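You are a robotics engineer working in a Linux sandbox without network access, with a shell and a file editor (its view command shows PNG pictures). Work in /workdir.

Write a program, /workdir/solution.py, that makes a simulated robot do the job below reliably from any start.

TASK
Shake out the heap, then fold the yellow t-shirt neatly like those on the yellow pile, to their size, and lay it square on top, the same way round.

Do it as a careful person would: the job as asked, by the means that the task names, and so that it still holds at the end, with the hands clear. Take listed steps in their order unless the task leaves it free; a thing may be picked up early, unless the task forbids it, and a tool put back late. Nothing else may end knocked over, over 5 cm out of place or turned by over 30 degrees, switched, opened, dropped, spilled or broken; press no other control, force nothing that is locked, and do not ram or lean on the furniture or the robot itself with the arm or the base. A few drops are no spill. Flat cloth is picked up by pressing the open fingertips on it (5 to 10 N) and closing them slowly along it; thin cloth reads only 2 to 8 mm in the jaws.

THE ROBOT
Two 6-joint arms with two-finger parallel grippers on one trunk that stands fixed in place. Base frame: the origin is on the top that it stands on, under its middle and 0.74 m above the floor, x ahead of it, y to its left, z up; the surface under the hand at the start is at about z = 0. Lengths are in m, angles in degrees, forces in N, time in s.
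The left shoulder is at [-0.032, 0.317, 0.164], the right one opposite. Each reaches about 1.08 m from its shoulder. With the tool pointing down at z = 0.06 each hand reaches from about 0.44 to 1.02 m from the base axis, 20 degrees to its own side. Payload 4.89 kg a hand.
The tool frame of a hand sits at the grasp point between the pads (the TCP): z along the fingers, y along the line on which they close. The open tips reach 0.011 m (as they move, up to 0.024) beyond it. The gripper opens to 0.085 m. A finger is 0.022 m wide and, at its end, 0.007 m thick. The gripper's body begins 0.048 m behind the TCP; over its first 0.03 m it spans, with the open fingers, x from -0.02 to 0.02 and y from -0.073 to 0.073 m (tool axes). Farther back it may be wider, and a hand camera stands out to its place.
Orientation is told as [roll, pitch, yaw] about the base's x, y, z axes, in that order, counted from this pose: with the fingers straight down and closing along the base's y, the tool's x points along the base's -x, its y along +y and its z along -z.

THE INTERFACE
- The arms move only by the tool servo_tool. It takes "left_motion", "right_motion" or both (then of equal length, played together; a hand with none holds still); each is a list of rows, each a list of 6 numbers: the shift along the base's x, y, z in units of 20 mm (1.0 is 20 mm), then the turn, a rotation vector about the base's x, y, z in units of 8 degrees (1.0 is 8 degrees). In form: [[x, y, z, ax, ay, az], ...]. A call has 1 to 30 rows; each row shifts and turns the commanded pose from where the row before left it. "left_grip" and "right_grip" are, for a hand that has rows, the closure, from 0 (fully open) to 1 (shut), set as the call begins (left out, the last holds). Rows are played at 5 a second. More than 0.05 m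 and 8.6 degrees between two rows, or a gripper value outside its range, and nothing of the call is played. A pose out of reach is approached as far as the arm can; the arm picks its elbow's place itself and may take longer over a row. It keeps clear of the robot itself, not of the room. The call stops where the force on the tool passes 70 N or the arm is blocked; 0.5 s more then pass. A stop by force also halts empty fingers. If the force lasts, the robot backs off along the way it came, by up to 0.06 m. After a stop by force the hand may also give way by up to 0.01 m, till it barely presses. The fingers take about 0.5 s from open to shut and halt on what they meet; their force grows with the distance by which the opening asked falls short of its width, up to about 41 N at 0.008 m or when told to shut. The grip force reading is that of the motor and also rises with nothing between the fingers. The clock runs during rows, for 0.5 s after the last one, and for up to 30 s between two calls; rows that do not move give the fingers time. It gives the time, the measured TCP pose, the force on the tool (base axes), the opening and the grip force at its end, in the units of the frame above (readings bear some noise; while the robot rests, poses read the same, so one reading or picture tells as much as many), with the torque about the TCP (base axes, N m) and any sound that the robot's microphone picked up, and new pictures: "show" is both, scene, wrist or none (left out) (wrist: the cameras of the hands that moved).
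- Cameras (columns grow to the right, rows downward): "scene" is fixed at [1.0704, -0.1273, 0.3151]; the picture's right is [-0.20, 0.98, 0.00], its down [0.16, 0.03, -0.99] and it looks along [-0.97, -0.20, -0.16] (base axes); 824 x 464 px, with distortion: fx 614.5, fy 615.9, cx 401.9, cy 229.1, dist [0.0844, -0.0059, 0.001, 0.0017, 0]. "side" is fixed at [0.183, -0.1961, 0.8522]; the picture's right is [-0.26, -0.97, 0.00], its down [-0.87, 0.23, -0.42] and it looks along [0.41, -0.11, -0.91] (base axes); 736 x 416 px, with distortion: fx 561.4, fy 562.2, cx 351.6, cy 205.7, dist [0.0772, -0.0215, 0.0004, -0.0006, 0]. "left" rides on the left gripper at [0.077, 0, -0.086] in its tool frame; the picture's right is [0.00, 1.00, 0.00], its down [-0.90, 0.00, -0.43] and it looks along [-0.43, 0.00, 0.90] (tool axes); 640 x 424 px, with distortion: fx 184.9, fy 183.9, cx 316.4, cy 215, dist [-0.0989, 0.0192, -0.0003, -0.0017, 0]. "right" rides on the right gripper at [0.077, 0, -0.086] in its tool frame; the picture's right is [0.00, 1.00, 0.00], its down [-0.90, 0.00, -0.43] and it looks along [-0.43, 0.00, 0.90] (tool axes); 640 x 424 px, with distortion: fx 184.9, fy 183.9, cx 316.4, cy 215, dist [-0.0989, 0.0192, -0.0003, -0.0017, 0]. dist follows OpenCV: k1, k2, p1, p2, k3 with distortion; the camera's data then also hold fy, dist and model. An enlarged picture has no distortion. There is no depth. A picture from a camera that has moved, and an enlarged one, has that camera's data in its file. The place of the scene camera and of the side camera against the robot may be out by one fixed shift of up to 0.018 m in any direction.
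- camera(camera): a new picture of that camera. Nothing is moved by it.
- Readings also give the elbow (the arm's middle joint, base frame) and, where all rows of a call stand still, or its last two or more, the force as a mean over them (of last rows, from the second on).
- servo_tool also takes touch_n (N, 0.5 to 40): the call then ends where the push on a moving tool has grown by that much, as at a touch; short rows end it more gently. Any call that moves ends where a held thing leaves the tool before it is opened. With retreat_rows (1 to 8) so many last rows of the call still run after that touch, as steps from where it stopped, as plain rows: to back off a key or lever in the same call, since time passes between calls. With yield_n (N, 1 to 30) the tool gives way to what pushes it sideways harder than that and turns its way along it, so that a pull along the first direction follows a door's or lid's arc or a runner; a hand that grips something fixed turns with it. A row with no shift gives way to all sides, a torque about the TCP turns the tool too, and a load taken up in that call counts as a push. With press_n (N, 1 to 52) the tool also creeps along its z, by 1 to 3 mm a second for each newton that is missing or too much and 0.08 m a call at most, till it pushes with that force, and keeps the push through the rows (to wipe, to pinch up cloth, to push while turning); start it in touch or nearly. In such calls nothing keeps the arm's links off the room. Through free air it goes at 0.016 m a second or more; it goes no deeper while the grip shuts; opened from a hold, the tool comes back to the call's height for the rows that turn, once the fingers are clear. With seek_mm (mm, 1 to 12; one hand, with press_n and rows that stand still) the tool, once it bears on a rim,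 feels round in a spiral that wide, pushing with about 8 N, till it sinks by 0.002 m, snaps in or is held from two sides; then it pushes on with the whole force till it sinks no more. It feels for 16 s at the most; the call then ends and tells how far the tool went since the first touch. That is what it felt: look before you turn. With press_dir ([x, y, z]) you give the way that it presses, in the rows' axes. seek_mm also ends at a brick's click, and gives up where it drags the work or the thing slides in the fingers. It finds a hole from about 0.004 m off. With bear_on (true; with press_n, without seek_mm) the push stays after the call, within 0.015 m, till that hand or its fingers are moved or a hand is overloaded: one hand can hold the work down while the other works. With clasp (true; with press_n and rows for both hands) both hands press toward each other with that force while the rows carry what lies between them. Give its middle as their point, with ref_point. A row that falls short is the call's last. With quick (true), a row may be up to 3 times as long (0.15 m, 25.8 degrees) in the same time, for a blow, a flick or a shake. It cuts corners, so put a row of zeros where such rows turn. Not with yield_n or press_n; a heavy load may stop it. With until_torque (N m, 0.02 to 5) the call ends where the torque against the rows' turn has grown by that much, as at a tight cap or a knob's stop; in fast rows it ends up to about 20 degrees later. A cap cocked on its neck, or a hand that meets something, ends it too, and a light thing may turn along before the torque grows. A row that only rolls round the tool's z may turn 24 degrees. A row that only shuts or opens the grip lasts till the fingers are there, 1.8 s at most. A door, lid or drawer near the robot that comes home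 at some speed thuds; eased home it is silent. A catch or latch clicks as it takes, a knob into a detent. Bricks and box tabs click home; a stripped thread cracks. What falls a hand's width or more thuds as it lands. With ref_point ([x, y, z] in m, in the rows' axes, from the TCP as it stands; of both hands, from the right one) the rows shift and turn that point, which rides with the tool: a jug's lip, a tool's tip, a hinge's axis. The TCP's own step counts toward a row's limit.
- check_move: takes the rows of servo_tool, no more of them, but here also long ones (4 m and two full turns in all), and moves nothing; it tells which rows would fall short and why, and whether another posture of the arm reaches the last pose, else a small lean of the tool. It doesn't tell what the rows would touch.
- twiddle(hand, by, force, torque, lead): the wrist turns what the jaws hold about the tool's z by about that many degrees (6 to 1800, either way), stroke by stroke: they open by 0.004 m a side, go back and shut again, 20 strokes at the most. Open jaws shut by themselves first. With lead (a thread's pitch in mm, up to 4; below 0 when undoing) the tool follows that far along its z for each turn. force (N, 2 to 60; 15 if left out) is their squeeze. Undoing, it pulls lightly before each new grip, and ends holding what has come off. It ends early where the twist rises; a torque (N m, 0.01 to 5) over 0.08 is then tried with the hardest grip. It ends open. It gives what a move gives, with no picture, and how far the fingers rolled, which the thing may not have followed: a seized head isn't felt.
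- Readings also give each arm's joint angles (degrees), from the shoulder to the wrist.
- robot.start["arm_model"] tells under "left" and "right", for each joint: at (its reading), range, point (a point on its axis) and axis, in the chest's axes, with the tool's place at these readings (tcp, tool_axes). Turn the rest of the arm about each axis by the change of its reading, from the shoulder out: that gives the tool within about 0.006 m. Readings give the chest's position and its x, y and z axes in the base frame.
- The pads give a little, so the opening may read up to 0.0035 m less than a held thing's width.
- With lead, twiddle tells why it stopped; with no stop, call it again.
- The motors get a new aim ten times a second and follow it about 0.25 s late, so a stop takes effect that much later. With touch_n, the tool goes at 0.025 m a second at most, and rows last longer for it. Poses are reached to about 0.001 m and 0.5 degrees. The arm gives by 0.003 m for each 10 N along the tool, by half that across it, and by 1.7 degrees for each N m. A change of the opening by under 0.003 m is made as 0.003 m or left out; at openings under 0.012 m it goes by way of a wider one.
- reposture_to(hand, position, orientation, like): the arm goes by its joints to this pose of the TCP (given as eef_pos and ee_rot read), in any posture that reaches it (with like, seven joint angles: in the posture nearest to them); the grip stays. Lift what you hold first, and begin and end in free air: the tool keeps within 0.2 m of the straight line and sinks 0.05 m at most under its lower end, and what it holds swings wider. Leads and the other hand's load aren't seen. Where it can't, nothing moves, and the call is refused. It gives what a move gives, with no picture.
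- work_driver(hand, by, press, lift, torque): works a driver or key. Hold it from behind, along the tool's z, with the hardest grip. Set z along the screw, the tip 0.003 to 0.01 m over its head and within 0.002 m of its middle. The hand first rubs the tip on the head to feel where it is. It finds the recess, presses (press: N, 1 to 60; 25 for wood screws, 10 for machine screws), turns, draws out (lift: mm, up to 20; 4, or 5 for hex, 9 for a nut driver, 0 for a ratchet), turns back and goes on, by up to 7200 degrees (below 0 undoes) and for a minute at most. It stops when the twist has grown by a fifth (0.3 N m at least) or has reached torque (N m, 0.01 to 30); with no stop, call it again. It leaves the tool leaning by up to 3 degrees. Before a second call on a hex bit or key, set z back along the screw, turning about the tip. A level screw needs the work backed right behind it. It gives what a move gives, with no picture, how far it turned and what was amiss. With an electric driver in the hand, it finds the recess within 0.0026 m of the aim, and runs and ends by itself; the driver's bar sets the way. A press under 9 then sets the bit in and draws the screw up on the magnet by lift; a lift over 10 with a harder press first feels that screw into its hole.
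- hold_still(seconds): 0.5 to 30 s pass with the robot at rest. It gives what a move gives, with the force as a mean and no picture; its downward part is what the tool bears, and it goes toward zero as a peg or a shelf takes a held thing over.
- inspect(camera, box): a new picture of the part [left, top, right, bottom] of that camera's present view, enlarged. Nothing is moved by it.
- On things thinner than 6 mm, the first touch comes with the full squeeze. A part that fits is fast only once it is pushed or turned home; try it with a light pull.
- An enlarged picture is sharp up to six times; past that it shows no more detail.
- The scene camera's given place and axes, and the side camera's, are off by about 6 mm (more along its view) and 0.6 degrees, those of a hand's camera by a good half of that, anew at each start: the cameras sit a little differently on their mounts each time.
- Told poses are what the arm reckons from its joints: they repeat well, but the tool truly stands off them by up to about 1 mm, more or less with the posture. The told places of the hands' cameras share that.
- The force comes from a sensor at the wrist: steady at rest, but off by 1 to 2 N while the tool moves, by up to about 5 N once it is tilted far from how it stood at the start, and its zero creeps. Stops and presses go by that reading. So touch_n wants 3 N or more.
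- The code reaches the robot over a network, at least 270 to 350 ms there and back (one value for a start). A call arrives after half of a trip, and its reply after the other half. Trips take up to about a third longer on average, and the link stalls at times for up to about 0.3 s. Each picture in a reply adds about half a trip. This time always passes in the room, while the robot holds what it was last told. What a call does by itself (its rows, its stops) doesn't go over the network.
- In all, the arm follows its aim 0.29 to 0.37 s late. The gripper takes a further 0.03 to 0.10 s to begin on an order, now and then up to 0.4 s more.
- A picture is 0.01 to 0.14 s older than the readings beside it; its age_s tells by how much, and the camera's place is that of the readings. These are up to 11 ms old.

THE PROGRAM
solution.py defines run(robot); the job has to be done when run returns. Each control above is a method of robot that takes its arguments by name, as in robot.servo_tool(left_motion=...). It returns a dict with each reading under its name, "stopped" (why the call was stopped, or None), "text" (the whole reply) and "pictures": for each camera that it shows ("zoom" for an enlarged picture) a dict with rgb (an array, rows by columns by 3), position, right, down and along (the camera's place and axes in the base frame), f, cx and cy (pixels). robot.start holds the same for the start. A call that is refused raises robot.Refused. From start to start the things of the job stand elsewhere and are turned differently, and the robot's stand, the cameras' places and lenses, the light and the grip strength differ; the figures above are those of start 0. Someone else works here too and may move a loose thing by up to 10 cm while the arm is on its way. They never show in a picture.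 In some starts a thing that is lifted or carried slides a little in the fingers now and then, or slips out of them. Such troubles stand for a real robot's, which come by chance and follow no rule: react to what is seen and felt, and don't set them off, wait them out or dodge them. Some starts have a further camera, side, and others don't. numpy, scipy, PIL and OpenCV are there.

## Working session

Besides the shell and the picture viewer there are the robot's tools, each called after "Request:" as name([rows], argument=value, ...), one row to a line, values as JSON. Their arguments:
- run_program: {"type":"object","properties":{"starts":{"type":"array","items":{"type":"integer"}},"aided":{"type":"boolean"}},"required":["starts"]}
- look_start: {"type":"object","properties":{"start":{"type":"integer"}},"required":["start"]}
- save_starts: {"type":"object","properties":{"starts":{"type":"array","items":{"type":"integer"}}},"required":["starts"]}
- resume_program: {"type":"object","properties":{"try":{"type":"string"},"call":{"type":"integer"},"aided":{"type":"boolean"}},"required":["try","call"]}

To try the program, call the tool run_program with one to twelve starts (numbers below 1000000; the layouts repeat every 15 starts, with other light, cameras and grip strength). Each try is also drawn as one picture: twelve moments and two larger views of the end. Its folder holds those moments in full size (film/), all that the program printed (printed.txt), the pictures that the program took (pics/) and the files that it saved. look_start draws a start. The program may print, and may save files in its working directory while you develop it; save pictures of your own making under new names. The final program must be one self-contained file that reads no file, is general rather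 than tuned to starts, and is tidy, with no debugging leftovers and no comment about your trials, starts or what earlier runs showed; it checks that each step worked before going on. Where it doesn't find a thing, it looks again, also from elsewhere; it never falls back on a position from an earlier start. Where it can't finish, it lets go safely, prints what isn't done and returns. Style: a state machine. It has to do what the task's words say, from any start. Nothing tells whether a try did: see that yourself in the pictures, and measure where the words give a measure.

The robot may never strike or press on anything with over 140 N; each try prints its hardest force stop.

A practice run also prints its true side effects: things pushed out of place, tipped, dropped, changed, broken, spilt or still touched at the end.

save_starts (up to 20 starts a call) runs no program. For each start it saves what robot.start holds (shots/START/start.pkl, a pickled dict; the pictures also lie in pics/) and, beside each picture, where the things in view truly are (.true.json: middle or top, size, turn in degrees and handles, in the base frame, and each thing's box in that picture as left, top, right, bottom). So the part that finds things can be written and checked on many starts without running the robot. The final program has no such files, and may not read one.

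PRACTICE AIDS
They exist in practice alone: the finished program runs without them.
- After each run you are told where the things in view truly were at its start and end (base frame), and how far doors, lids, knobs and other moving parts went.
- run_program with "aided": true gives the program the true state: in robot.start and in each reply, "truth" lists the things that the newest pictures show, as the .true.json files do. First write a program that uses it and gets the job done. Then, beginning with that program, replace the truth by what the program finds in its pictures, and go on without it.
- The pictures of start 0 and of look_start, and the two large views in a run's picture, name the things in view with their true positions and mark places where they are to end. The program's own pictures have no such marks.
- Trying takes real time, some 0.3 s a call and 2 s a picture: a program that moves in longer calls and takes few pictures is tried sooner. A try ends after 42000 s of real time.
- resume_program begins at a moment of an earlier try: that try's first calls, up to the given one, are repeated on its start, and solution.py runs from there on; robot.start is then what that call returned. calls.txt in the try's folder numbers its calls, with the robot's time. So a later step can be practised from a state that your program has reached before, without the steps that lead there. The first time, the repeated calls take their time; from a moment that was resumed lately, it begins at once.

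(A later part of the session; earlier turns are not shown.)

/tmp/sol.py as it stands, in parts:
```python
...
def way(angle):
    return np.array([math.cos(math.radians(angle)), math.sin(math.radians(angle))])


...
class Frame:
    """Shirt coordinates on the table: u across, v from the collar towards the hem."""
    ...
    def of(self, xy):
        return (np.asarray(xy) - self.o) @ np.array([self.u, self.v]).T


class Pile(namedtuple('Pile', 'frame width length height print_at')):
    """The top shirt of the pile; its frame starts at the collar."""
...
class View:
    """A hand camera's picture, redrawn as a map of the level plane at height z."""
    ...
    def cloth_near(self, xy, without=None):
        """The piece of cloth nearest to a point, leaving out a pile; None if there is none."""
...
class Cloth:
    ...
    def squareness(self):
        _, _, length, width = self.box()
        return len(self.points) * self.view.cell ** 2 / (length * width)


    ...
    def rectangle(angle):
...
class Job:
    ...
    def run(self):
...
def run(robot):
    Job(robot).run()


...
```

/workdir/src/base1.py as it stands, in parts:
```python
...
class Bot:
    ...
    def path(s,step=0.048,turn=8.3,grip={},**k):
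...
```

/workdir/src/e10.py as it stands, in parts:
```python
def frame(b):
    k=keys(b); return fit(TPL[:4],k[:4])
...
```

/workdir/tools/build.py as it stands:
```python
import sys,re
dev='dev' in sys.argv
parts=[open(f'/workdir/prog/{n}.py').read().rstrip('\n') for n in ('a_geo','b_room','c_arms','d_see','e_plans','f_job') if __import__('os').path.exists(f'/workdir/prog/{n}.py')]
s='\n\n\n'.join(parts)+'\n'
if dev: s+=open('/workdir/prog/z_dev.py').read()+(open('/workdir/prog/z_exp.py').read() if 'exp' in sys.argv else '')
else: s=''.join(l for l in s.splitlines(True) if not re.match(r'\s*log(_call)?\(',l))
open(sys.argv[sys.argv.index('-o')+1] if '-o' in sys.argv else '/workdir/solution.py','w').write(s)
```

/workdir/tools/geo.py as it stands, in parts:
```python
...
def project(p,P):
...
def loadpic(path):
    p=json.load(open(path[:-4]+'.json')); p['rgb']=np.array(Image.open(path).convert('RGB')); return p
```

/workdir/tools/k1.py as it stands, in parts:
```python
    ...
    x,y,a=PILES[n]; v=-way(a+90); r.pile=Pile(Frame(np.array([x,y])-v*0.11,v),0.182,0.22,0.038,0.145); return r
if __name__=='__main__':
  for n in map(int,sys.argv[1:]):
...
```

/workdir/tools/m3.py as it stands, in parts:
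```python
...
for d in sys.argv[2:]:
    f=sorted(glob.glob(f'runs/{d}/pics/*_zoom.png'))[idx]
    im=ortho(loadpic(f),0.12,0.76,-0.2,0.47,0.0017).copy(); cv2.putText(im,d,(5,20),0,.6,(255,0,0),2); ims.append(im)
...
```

```bash
cd /workdir; cat > tools/m13.py <<'E'
# usage: m13.py out run... : the three last enlarged pictures, rectified to the true pile
import sys,glob,os;sys.path.insert(0,'tools'); sys.path.insert(0,'/tmp')
from geo import *
os.chdir('/tmp'); import sol as S; os.chdir('/workdir')
P={0:(.188,.1,132),1:(.154,-.226,-109),2:(.12,-.236,-96),3:(.135,-.177,-88),4:(.158,-.193,-91),5:(.121,-.191,-97),6:(.145,-.188,-76),7:(.024,-.176,-103),8:(.138,-.187,-87),9:(.131,-.193,-93),10:(.152,-.183,-97),11:(.143,-.185,-84),12:(.125,-.189,-92),13:(.146,-.188,-106),14:(.137,-.176,-91)}
def true_pile(s):
    x,y,a=P[s%15]; v=-S.way(a+90); return S.Pile(S.Frame(np.array([x,y])-v*0.1145,v),0.189,0.229,0.034,0.15)
res=0.0008
def upright(p,pile,z):
    u,v=np.meshgrid(np.arange(0.13,-0.13,-res),np.arange(-0.035,0.265,res)); xy=pile.frame(u,v)
    im=cv2.remap(p['rgb'],S.project(p,np.dstack([xy,0*u+z])),None,cv2.INTER_LINEAR)
    q=lambda u,v:(int((0.13-u)/res),int((v+0.035)/res))
    cv2.rectangle(im,q(.0945,0),q(-.0945,.229),(0,0,255),1)
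    return im
if __name__=='__main__':
    ims=[]; ks=[int(k) for k in os.environ.get('K','-3').split()]
    for d in sys.argv[2:]:
        s=int(d.split('start')[1]); pile=true_pile(s); fs=sorted(glob.glob(f'runs/{d}/pics/*_zoom.png'))
        for k in ks:
            p=loadpic(fs[k]); im=upright(p,pile,0.054)
            c=S.View(p,pile.middle,0.054,0.3).cloth_near(pile.middle); uv=pile.frame.of(c.outline)
            if k==-3: print(s,'past true pile edges, cm (side, collar, side, fold)',(np.r_[-uv.min(0)-[.0945,0],uv.max(0)-[.0945,.229]]*100).round(1),'size',(np.ptp(uv,axis=0)*100).round(1),'fill',round(c.squareness(),2))
            cv2.putText(im,str(s),(2,12),0,.5,(255,0,0)); ims.append(im)
    n=int(os.environ.get('N',4))
    while len(ims)%n: ims.append(0*ims[0])
    Image.fromarray(np.vstack([np.hstack(ims[i:i+n]) for i in range(0,len(ims),n)])).save(sys.argv[1])
E
python tools/build.py dev -o /tmp/sol.py; python tools/m13.py view/z1.png 031_start36{0,1,2,3,4,5,7,9} 031_start37{1,3,4}; mkdir -p keep; for s in 360 361 365 375 363; do cp -r runs/031_start$s/pics keep/$s; done; du -sh keep; tail -22 runs/031_start375/calls.txt
```

```text
360 past true pile edges, cm (side, collar, side, fold) [ 1.2  1.4 -0.7 -0.3] size [19.4 24.1] fill 0.92
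361 past true pile edges, cm (side, collar, side, fold) [ 1.2 -0.9 -0.   0.9] size [20.1 22.8] fill 0.91
362 past true pile edges, cm (side, collar, side, fold) [-0.1 -0.7  1.1 -0. ] size [19.9 22.2] fill 0.93
363 past true pile edges, cm (side, collar, side, fold) [-0.6 -2.   0.5  0.2] size [18.8 21.1] fill 0.96
364 past true pile edges, cm (side, collar, side, fold) [ 0.5 -1.5  0.5 -0.4] size [19.8 21. ] fill 0.93
365 past true pile edges, cm (side, collar, side, fold) [-0.1 -1.3  0.5 -0.2] size [19.3 21.4] fill 0.93
367 past true pile edges, cm (side, collar, side, fold) [ 0.1  0.1  0.1 -0.5] size [19.1 22.5] fill 0.93
369 past true pile edges, cm (side, collar, side, fold) [ 0.9  0.2  0.2 -0.2] size [20.  22.9] fill 0.93
371 past true pile edges, cm (side, collar, side, fold) [ 1.1 -1.6  0.4  1.4] size [20.4 22.7] fill 0.91
373 past true pile edges, cm (side, collar, side, fold) [ 1.3 -0.6  0.3  0.9] size [20.5 23.2] fill 0.92
374 past true pile edges, cm (side, collar, side, fold) [ 0.9 -0.7  1.3  0.5] size [21.1 22.7] fill 0.94
84M	keep
327 882.4 s servo_tool
328 883.6 s servo_tool
329 884.7 s servo_tool
330 885.9 s servo_tool
331 887.1 s servo_tool
332 888.2 s servo_tool
333 889.3 s servo_tool
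334 890.5 s servo_tool
335 891.6 s servo_tool
336 892.8 s servo_tool
337 894.0 s servo_tool
338 895.2 s servo_tool
339 896.3 s servo_tool
340 897.5 s servo_tool
341 898.7 s servo_tool
342 899.8 s servo_tool
343 901.0 s servo_tool
344 902.1 s servo_tool
345 903.3 s servo_tool
346 904.4 s servo_tool
347 905.5 s servo_tool
348 906.6 s servo_tool
```

View /workdir/view/z1.png

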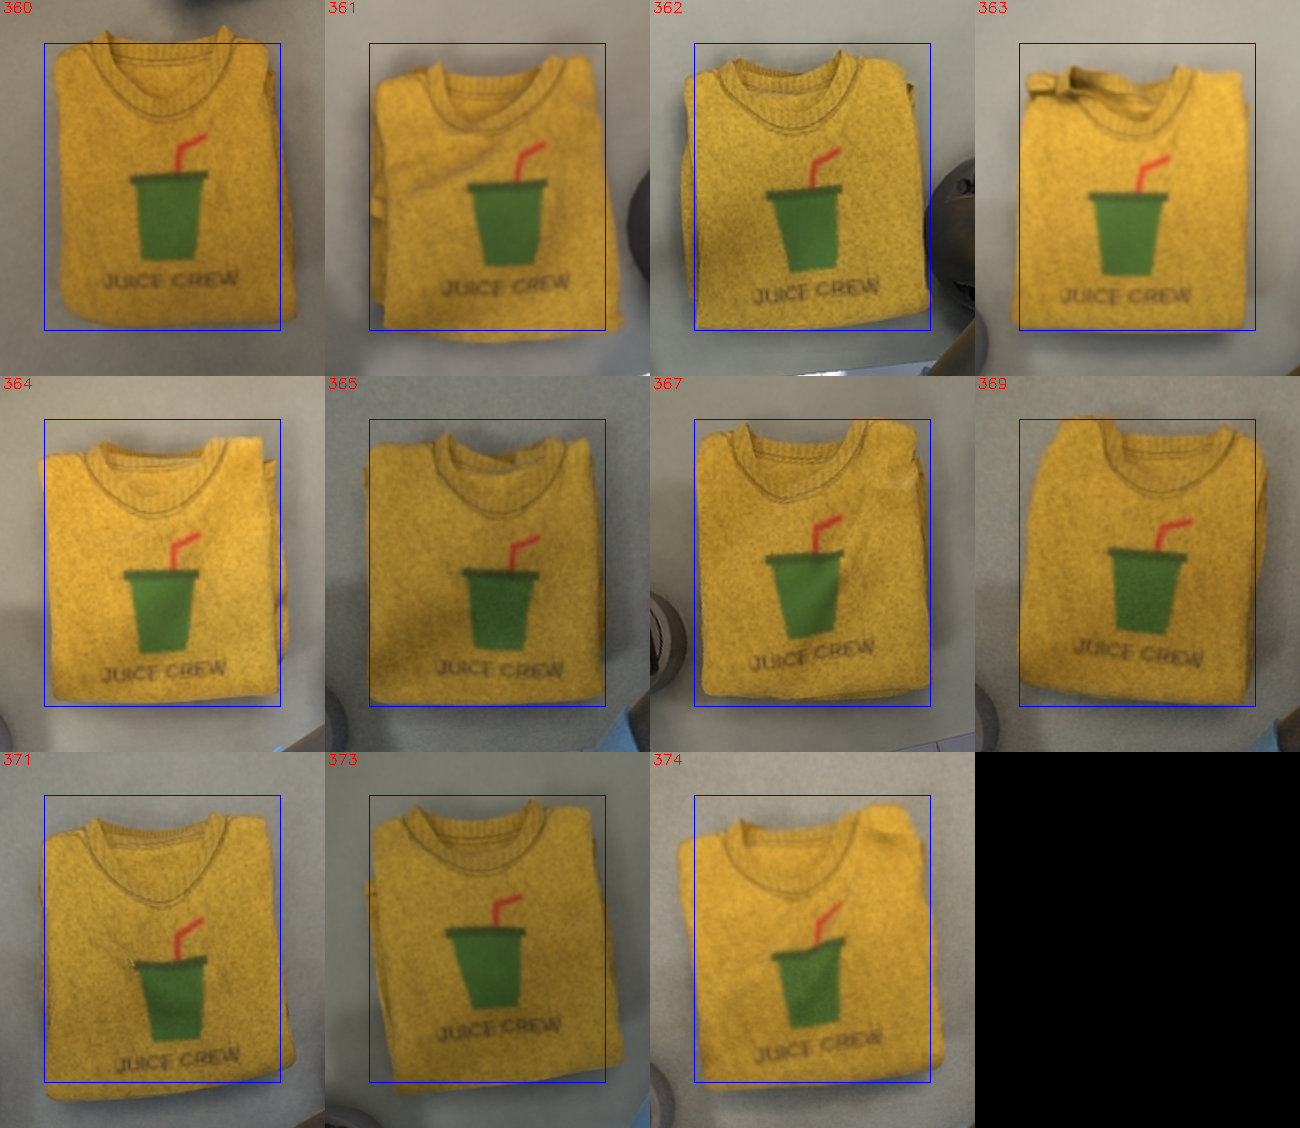

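View /workdir/runs/031_start375/film.png

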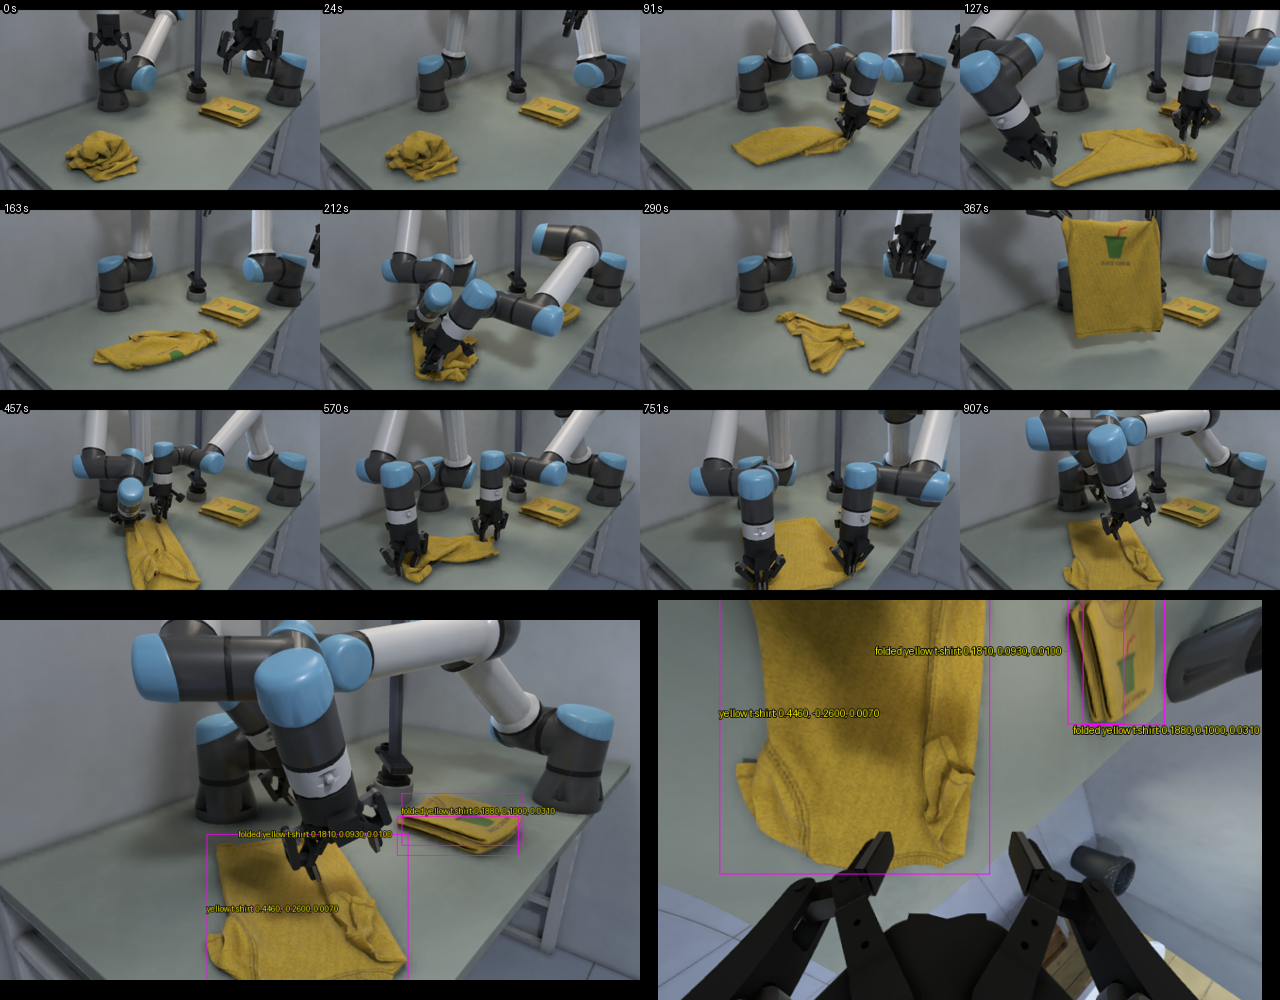

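```bash
cd /workdir; cat > tools/m14.py <<'E'
# usage: m14.py out run first : contact sheet of the enlarged pictures with the robot's time
import sys,glob,re
from PIL import Image, ImageDraw
d=sys.argv[2]; first=int(sys.argv[3])
t=[l.split() for l in open(f'runs/{d}/calls.txt') if 'inspect' in l]
fs=sorted(glob.glob(f'runs/{d}/pics/*_zoom.png')); assert len(fs)==len(t),(len(fs),len(t))
items=list(zip(range(len(fs)),fs,t))[first:]
W,H,n=250,166,6
sheet=Image.new('RGB',(W*n,H*((len(items)+n-1)//n)))
for k,(i,f,c) in enumerate(items):
    im=Image.open(f).convert('RGB'); w,h=im.size; im=im.crop((w*.14,h*.14,w*.86,h*.86)).resize((W,H),Image.LANCZOS)
    ImageDraw.Draw(im).text((2,2),f'{i} #{c[0]} {c[1]}s',fill=(255,0,0)); sheet.paste(im,(W*(k%n),H*(k//n)))
sheet.save(sys.argv[1])
E
python tools/m14.py view/z2.png 031_start365 8; python tools/m14.py view/z3.png 031_start361 8; ls runs/031_start375/pics | head -40; cat runs/031_start375/pics/000_left.json; cat tools/dry.py
```

```text
000_left.json
000_left.png
000_right.json
000_right.png
000_scene.json
000_scene.png
000_side.json
000_side.png
002_left.json
002_left.png
002_right.json
002_right.png
003_left.json
003_left.png
003_right.json
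003_right.png
006_zoom.json
006_zoom.png
009_zoom.json
009_zoom.png
011_zoom.json
011_zoom.png
014_zoom.json
014_zoom.png
016_zoom.json
016_zoom.png
019_zoom.json
019_zoom.png
021_zoom.json
021_zoom.png
024_zoom.json
024_zoom.png
026_zoom.json
026_zoom.png
029_zoom.json
029_zoom.png
040_zoom.json
040_zoom.png
054_zoom.json
054_zoom.png
{"position": [0.4846, -0.0307, 0.3955], "right": [-0.0037, 1.0, -0.0], "down": [0.9028, 0.0034, 0.43], "along": [0.43, 0.0016, -0.9028], "f": 184.9, "cx": 316.4, "cy": 215.0, "fy": 183.9, "dist": [-0.0989, 0.0192, -0.0003, -0.0017, 0], "model": "radial", "age_s": 0.029}# kinematic stand-in for the robot: checks row limits and plans
import numpy as np,os,sys,time
from scipy.spatial.transform import Rotation as Rot
class Dry:
    def __init__(s,l,r,truths):
        s.p={'left':np.array(l,float),'right':np.array(r,float)}; s.R={h:np.eye(3) for h in s.p}; s.w=dict.fromkeys(s.p,0.085); s.t=0; s.truths=truths; s.i=0; s.start=s.o()
    def o(s,stop=None):
        o={'clock':round(s.t,1),'stopped':stop,'text':'','truth':s.truths[min(s.i,len(s.truths)-1)],'pictures':{'zoom':None}}
        for h in s.p:
            o[h+'_eef_pos']=s.p[h].tolist(); o[h+'_ee_rot']=Rot.from_matrix(s.R[h]).as_euler('xyz',degrees=True).tolist(); o[h+'_force']=[0,0,6 if s.p[h][2]<0.04 else 0]; o[h+'_grip_width']=max(s.w[h],0.003)
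        return o
    def servo_tool(s,**k):
        for h in s.p:
            rr=k.get(h+'_motion') or []; assert len(rr)<=30; n=0
            if h+'_grip' in k: s.w[h]=0.085*(1-k[h+'_grip'])
            for r in rr[:3] if 'touch_n' in k else rr:
                r=np.array(r); m=3 if k.get('quick') else 1
                assert np.linalg.norm(r[:3])*0.02<=0.05*m and np.linalg.norm(r[3:])*8<=8.6*m,r
                s.p[h]=s.p[h]+r[:3]*0.02; s.R[h]=Rot.from_rotvec(r[3:]*8,degrees=True).as_matrix()@s.R[h]
        s.t+=1.1+0.2*max(len(k.get(h+'_motion') or []) for h in s.p)
        return s.o('touch' if 'touch_n' in k else None)
    def inspect(s,**k): s.i+=1; s.t+=.45; return s.o()
def tee(k): return [{'name':'yellow t-shirt','own_corners':[list(p)+[0] for p in k[:4]],'neck':list(k[4])+[0]}]
```

View /workdir/view/z2.png

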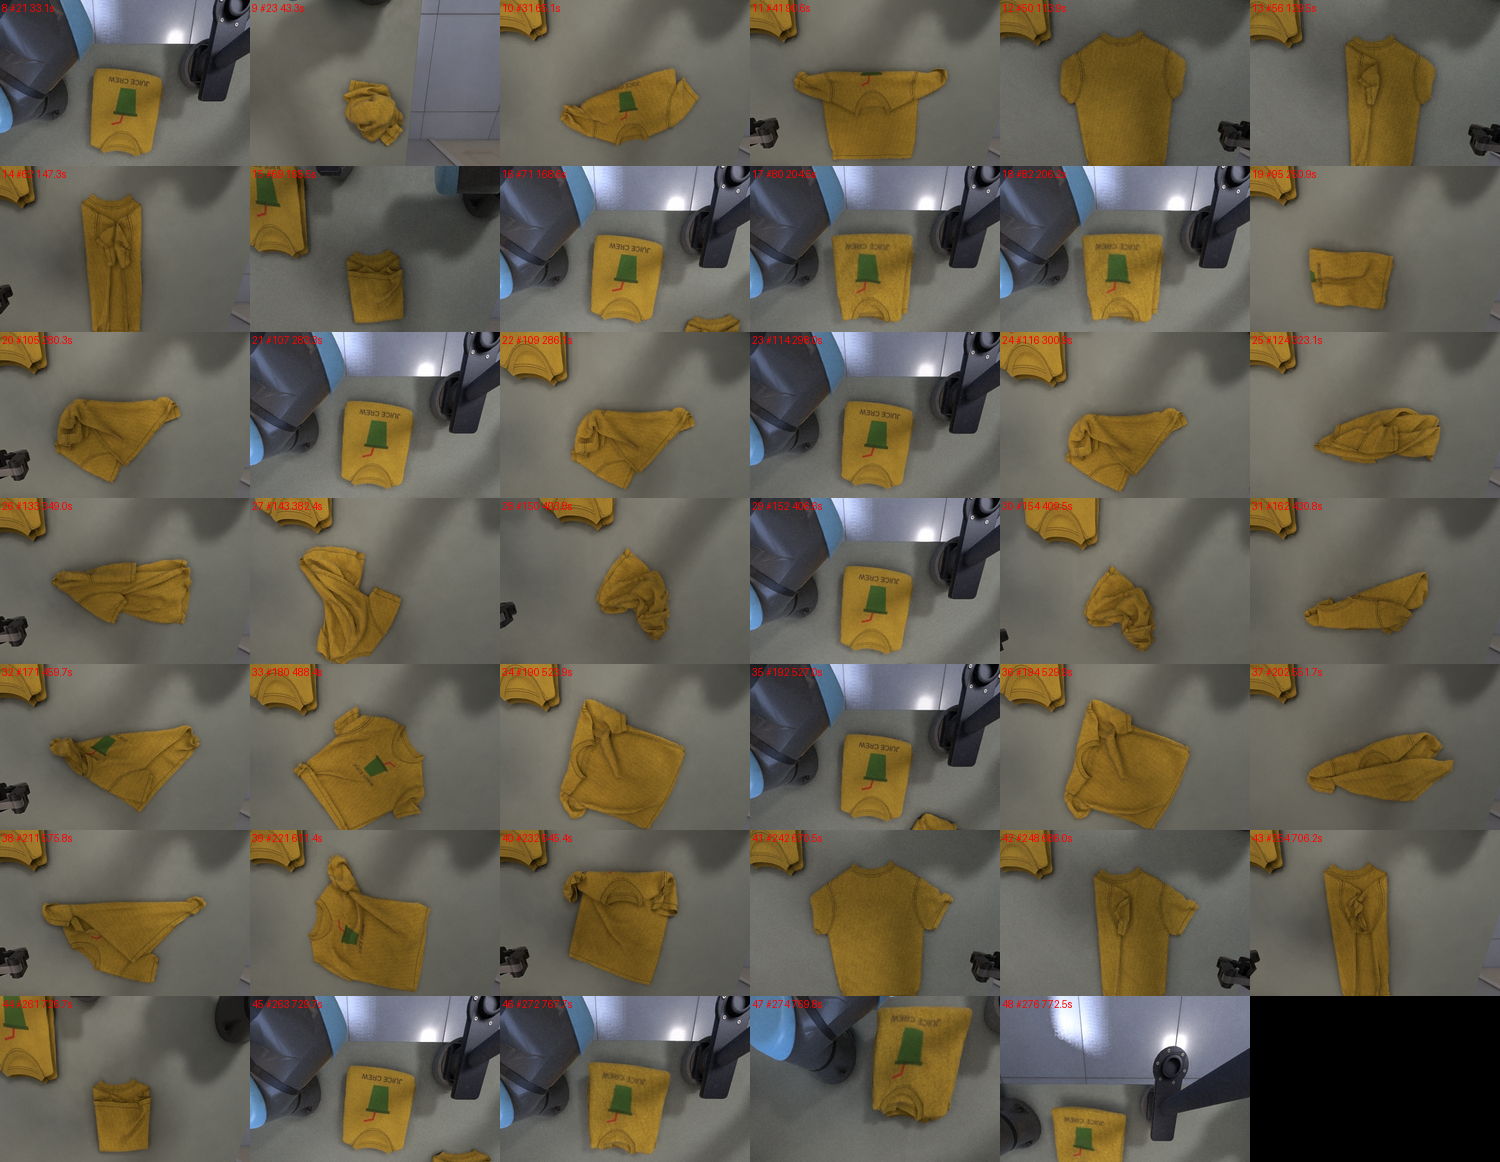

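View /workdir/view/z3.png

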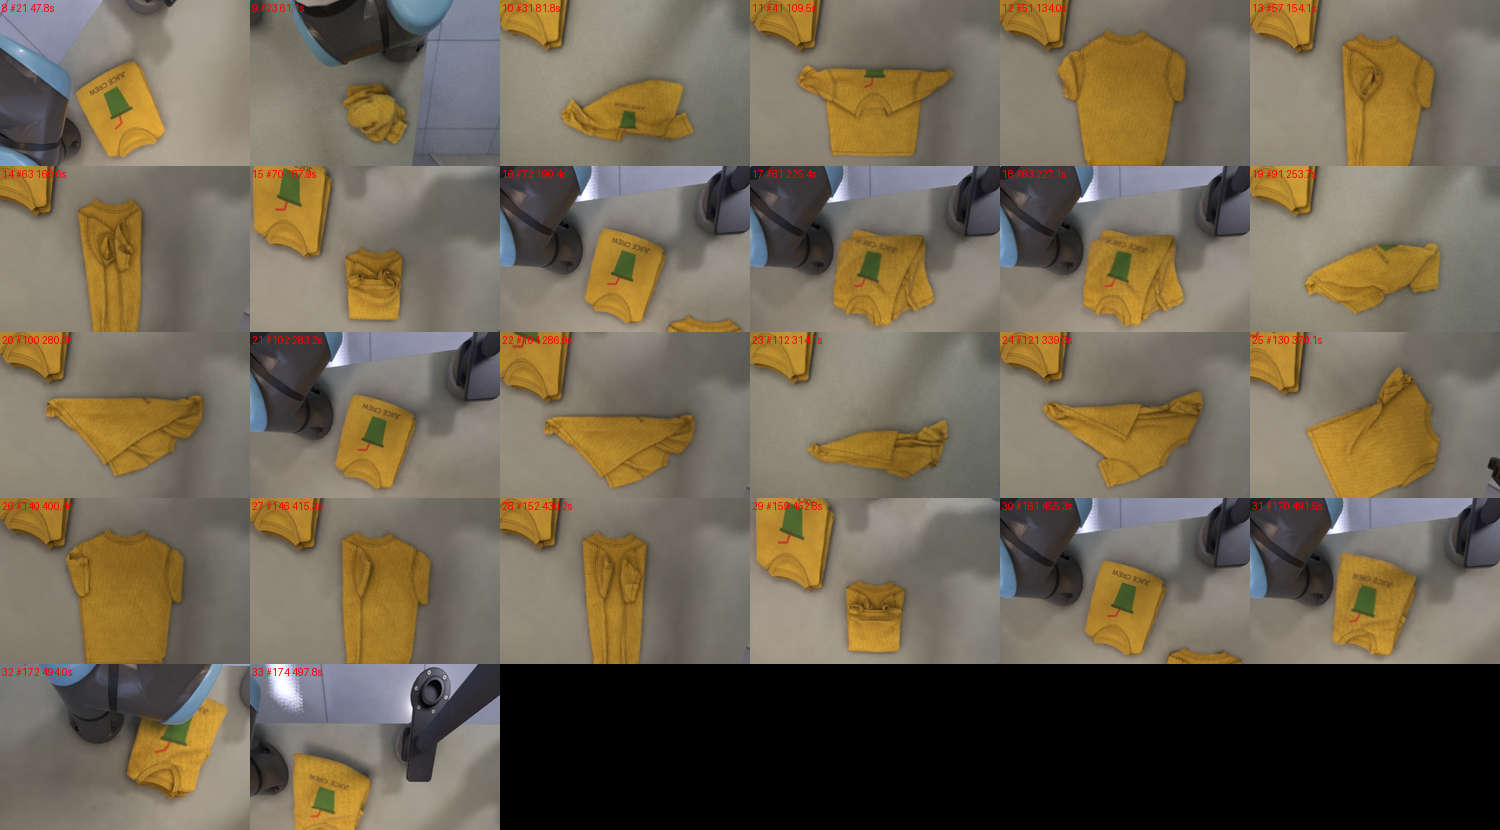

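```bash
cd /workdir; ls; wc -l prog/*.py solution.py; ls runs | tail -30; ls keep; cat /tmp/ed.py
```

```text
keep
log.txt
pics
prog
prog_v1
prog_v2
prog_v3
prog_v4
prog_v5
prog_v6
prog_v7
runs
shots
solution.py
src
start0
tools
view
   119 prog/a_geo.py
   336 prog/b_room.py
   165 prog/c_arms.py
   416 prog/d_see.py
   244 prog/e_plans.py
   316 prog/f_job.py
    54 prog/z_dev.py
    36 prog/z_exp.py
  1583 solution.py
  3269 total
029_start308
029_start310
029_start314
029_start315
029_start317
029_start322
030_start334
030_start335
030_start336
030_start337
030_start338
030_start339
030_start340
030_start341
030_start342
030_start343
030_start344
030_start345
031_start360
031_start361
031_start362
031_start363
031_start364
031_start365
031_start367
031_start369
031_start371
031_start373
031_start374
031_start375
360
361
363
365
375
def sub(p,*pairs):
    p='/workdir/prog/'+p+'.py'; s=open(p).read()
    for a,b in pairs:
        assert s.count(a)==1,(p,a,s.count(a))
        s=s.replace(a,b)
    open(p,'w').write(s)
def between(p,a,b,new):
    p='/workdir/prog/'+p+'.py'; s=open(p).read(); i=s.index(a); j=s.index(b,i)
    open(p,'w').write(s[:i]+new+s[j:])
```

```bash
cd /workdir; cat prog/a_geo.py prog/c_arms.py
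```

```text
"""Shakes out a heaped t-shirt, folds it like those on the pile and lays it on top.

A state machine (Job, at the end) looks at the cloth after every step and picks
the next one from what it sees. Lengths are in m, angles in degrees.
"""
import itertools
import math
from collections import Counter, namedtuple
from contextlib import suppress
from enum import Enum, auto

import cv2
import numpy as np
from numpy.linalg import norm
from scipy import ndimage
from scipy.spatial.transform import Rotation

HANDS = ('left', 'right')
OTHER = {'left': 'right', 'right': 'left'}
SIDE = {'left': 1.0, 'right': -1.0}
AHEAD = np.array([1.0, 0.0])
UP = np.array([0.0, 0.0, 1.0])
DOWN = np.diag([-1.0, 1.0, -1.0])  # tool axes with the fingers straight down
OPEN = 0.085                       # widest opening of the jaws
TIP = 0.024                        # from the TCP to the shut fingertips
EMPTY = 0.0008                     # shut jaws that read less hold nothing
ALL_LAYERS = 0.0056                # the least that they read on shoulders and hem together
THICK = 0.016                      # and those that read more hold more than a pinch of cloth


class Trouble(Exception):
    """A step did not go as planned."""


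# ---------------------------------------------------------------- geometry

def unit(v):
    return np.asarray(v, float) / max(norm(v), 1e-9)


def at(xy, z):
    return np.array([xy[0], xy[1], z], float)


def perp(d):
    return np.array([-d[1], d[0]])


def heading(d):
    return math.degrees(math.atan2(d[1], d[0]))


def way(angle):
    return np.array([math.cos(math.radians(angle)), math.sin(math.radians(angle))])


def swing(d, e):
    """The shortest turn from direction d to direction e."""
    return (heading(e) - heading(d) + 180) % 360 - 180


def turning(vector):
    return Rotation.from_rotvec(vector, degrees=True).as_matrix()


def spin(angle):
    return turning(UP * angle)


def lean(d, angle):
    """The turn that moves the wrist towards d."""
    return turning(at(perp(unit(d)), 0) * angle)


def jaws(d):
    """Tool axes that point down and close along d."""
    return spin(heading(d) - 90) @ DOWN


def pose(xy, z, axes):
    """The TCP pose that has the shut fingertips at a point."""
    return at(xy, z) - TIP * axes[:, 2], axes


class Frame:
    """Shirt coordinates on the table: u across, v from the collar towards the hem."""

    def __init__(self, origin, down):
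        self.o = np.asarray(origin, float)
        self.v = unit(down)
        self.u = -perp(self.v)

    def __call__(self, u, v):
        return self.o + np.multiply.outer(u, self.u) + np.multiply.outer(v, self.v)

    def of(self, xy):
        return (np.asarray(xy) - self.o) @ np.array([self.u, self.v]).T


class Pile(namedtuple('Pile', 'frame width length height print_at')):
    """The top shirt of the pile; its frame starts at the collar."""

    @property
    def middle(self):
        return self.frame(0, self.length / 2)

    @property
    def top(self):
        """Its highest point, a little above the print."""
        return self.height + 0.008

    def corners(self, grow=0.0):
        u = np.array([-1, 1, 1, -1]) * (self.width / 2 + grow)
        return self.frame(u, self.length / 2 + np.array([-1, -1, 1, 1]) * (self.length / 2 + grow))

    def beside(self, xy):
        """How far points lie outside the pile, seen from above."""
        half = np.array([self.width, self.length]) / 2
        return norm(np.maximum(abs(self.frame.of(xy) - [0, half[1]]) - half, 0), axis=-1)
# ---------------------------------------------------------------- moving

ROW = np.array([0.02] * 3 + [8.0] * 3)  # the units of a row
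ZOOM = [130, 10, 502, 256]              # the part of a hand's picture above its fingers


class Arms:
    """The two arms: where they have been told to be, and the moves that handle cloth."""

    def __init__(self, robot, room):
        self.robot, self.room, self.last = robot, room, robot.start
        self.aim = self.poses()
        self.plan = None  # the plan of the cloth that is being held
        self.offsets = {hand: np.zeros(2) for hand in HANDS}  # of the cameras, to the right and down

    def poses(self):
        return {hand: (np.array(self.last[hand + '_eef_pos']), Rotation.from_euler(
            'xyz', self.last[hand + '_ee_rot'], degrees=True).as_matrix() @ DOWN) for hand in HANDS}

    def force(self, hand):
        return np.array(self.last[hand + '_force'])

    def width(self, hand):
        return self.last[hand + '_grip_width']

    def call(self, rows, grip, **options):
        """One call of rows, each a shift and a turn, with the jaws' openings by hand."""
        aim = dict(self.aim)
        for hand in rows:
            options[hand + '_motion'] = (rows[hand] / ROW).tolist()
            if hand in grip:
                options[hand + '_grip'] = 1 - grip[hand] / OPEN
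            for row in rows[hand]:
                aim[hand] = (aim[hand][0] + row[:3], turning(row[3:]) @ aim[hand][1])
        self.last = self.robot.servo_tool(**options)
        log_call(self.last)
        self.aim = self.poses()
        if self.last['stopped']:
            if 'touch_n' not in options:
                raise Trouble(self.last['stopped'])
            return
        for hand, (p, axes) in aim.items():
            now, force = self.aim[hand][0], self.force(hand)
            if hand in rows and 'press_n' in options:
                self.aim[hand] = (now - UP * 0.0003 * force[2], axes)
            elif norm(p - now) > 0.015 or norm(axes - self.aim[hand][1]) > 0.15:
                self.room.caution = min(self.room.caution + 0.003, 0.006)
                raise Trouble(f'the {hand} arm fell short')
            elif norm(p - now) < 0.004 or norm(force) > 2.5:
                self.aim[hand] = (p, axes)

    def go(self, path, grip=(), **options):
        """Plays a path from where the hands are."""
        start = {hand: self.aim[hand] for hand in HANDS
                 if hand in grip or any(hand in waypoint for waypoint in path)}
        rows = {hand: np.c_[np.diff(p, axis=0), Rotation.from_matrix(
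            axes[1:] @ axes[:-1].transpose(0, 2, 1)).as_rotvec(degrees=True)]
            for hand, (p, axes) in sample([start] + (path or [{}]), 0.049, 8.5).items()}
        count = max(map(len, rows.values()), default=0)
        for first in range(0, count, 30):
            self.call({hand: rows[hand][first:first + 30] for hand in rows}, grip,
                      **(options if first + 30 >= count else {}))

    def shift(self, hands, shifts, grip=(), **options):
        self.call(dict.fromkeys(hands, np.c_[shifts, np.zeros((len(shifts), 3))]), grip, **options)

    def travel(self, goal, grip=(), then=(), **options):
        """Goes through free air to a waypoint, and from there along a path."""
        path = self.room.route(self.aim, goal)
        if path is None:
            raise Trouble('no free way')
        self.go(path + list(then), grip, **options)

    def pinch(self, plan, width, force=7):
        """Presses the open fingertips on the cloth at the start of a plan and shuts them."""
        if not plan:
            raise Trouble('no room for the arms')
        hands, start = plan.hands, poses_of(plan.path[0])
        shorter = np.interp(width, [0.02, 0.047, 0.065, OPEN], [0.0002, 0.003, 0.0065, 0.012])
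        touching = {hand: (p + shorter * axes[:, 2] + UP * (abs(axes[2, :2]) @ (0.011, width / 2)),
                           axes) for hand, (p, axes) in start.items() if hand in hands}
        self.travel({**start, **raised(touching, HOVER)}, dict.fromkeys(hands, width),
                    [raised(touching, 0.008), raised(touching, -0.0012)])
        self.plan = plan
        for _ in range(5):
            if all(3 < self.force(hand)[2] < 14 for hand in hands):
                break
            self.shift(hands, np.zeros((3, 3)), press_n=force, press_dir=[0, 0, -1])
        self.shift(hands, np.zeros((1, 3)), dict.fromkeys(hands, 0), press_n=force, press_dir=[0, 0, -1])
        self.check_hold()

    def check_hold(self):
        if not all(EMPTY < self.width(hand) < THICK for hand in self.plan.hands):
            raise Trouble('the cloth is not in the fingers')

    def follow(self, name, **options):
        """Takes the cloth along one leg of its plan."""
        self.go(leg(self.plan, name), **options)
        self.check_hold()

    def shake(self, d, strokes):
        stroke = at(d, 0)
        self.shift(self.plan.hands, [stroke / 2] + [-stroke, stroke] * (strokes - 1)
                   + [-stroke, stroke / 2], quick=True)
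        self.check_hold()

    def stretch(self, most):
        """Pulls the hands apart until the cloth is taut; the rest of the plan keeps that width."""
        span = self.aim['left'][0] - self.aim['right'][0]
        row = np.r_[0.005 * unit(span), 0, 0, 0]
        self.call({hand: np.tile(row * SIDE[hand], (round(most / 0.01), 1)) for hand in HANDS}, (),
                  touch_n=3.5)
        self.check_hold()
        more = (norm(self.aim['left'][0] - self.aim['right'][0]) - norm(span) - 0.012) / 2
        for waypoint in leg(self.plan, 'lay'):
            for hand in HANDS:
                p, axes = waypoint[hand]
                waypoint[hand] = (p + more * SIDE[hand] * unit(span), axes)

    def release(self, path=None):
        """Opens the jaws and draws them off the cloth, along a path or else backwards."""
        hands, self.plan = self.plan.hands, None
        back = {hand: (p - 0.018 * axes[:, 2], axes) for hand, (p, axes) in self.aim.items()
                if hand in hands}
        clear = {hand: (p - 0.017 * axes[:, 2] + 0.025 * UP, axes) for hand, (p, axes) in back.items()}
        self.go([{}, {}] + (path or [back, clear]), dict.fromkeys(hands, 0.032))

    def put_back(self):
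        """Takes held cloth back the way it came, and lets go of it."""
        if not self.plan:
            return
        poses = sample([poses_of(waypoint) for waypoint in self.plan.path], 0.04, 8)
        reached = sum(norm(p - self.aim[hand][0], axis=1) for hand, (p, _) in poses.items()).argmin()
        back = [{hand: (p[i], axes[i]) for hand, (p, axes) in poses.items()}
                for i in range(reached - 1, 0, -1)]
        try:
            if reached:
                self.go(back + [{**raised(self.plan.path[0], 0.012), 'step': 0.02}])
        finally:
            self.release()

    def look_from(self, lookout):
        """An enlarged picture, its camera's place put right."""
        self.travel(lookout.waypoint, {lookout.hand: OPEN})
        log_call(None)
        picture = self.robot.inspect(camera=lookout.hand, box=ZOOM)['pictures']['zoom']
        offset = self.offsets[lookout.hand] @ [picture['right'], picture['down']]
        return {**picture, 'position': picture['position'] + offset}

    def look(self, xy, height, size):
        """A picture from above a point, with no arm in the way."""
        for lookout in self.room.lookouts(self.aim, xy, height, size)[:10]:
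            with suppress(Trouble):
                return self.look_from(lookout)
        raise Trouble('no place to look from')

    def look_round(self, xy, height, size):
        """Pictures of a point by each hand, turned two ways and from two places each."""
        for hand, yaw in itertools.product(HANDS, (45, -45)):
            lookouts = self.room.lookouts(self.aim, xy, height, size, [hand], [yaw])
            lookouts = [lookout for lookout in lookouts if lookout.clear]
            for lookout in max(itertools.combinations(lookouts, 2), default=lookouts, key=lambda pair: (
                    norm(pair[0].waypoint[hand][0] - pair[1].waypoint[hand][0]) - pair[1].cost / 2)):
                with suppress(Trouble):
                    yield hand, self.look_from(lookout)
```

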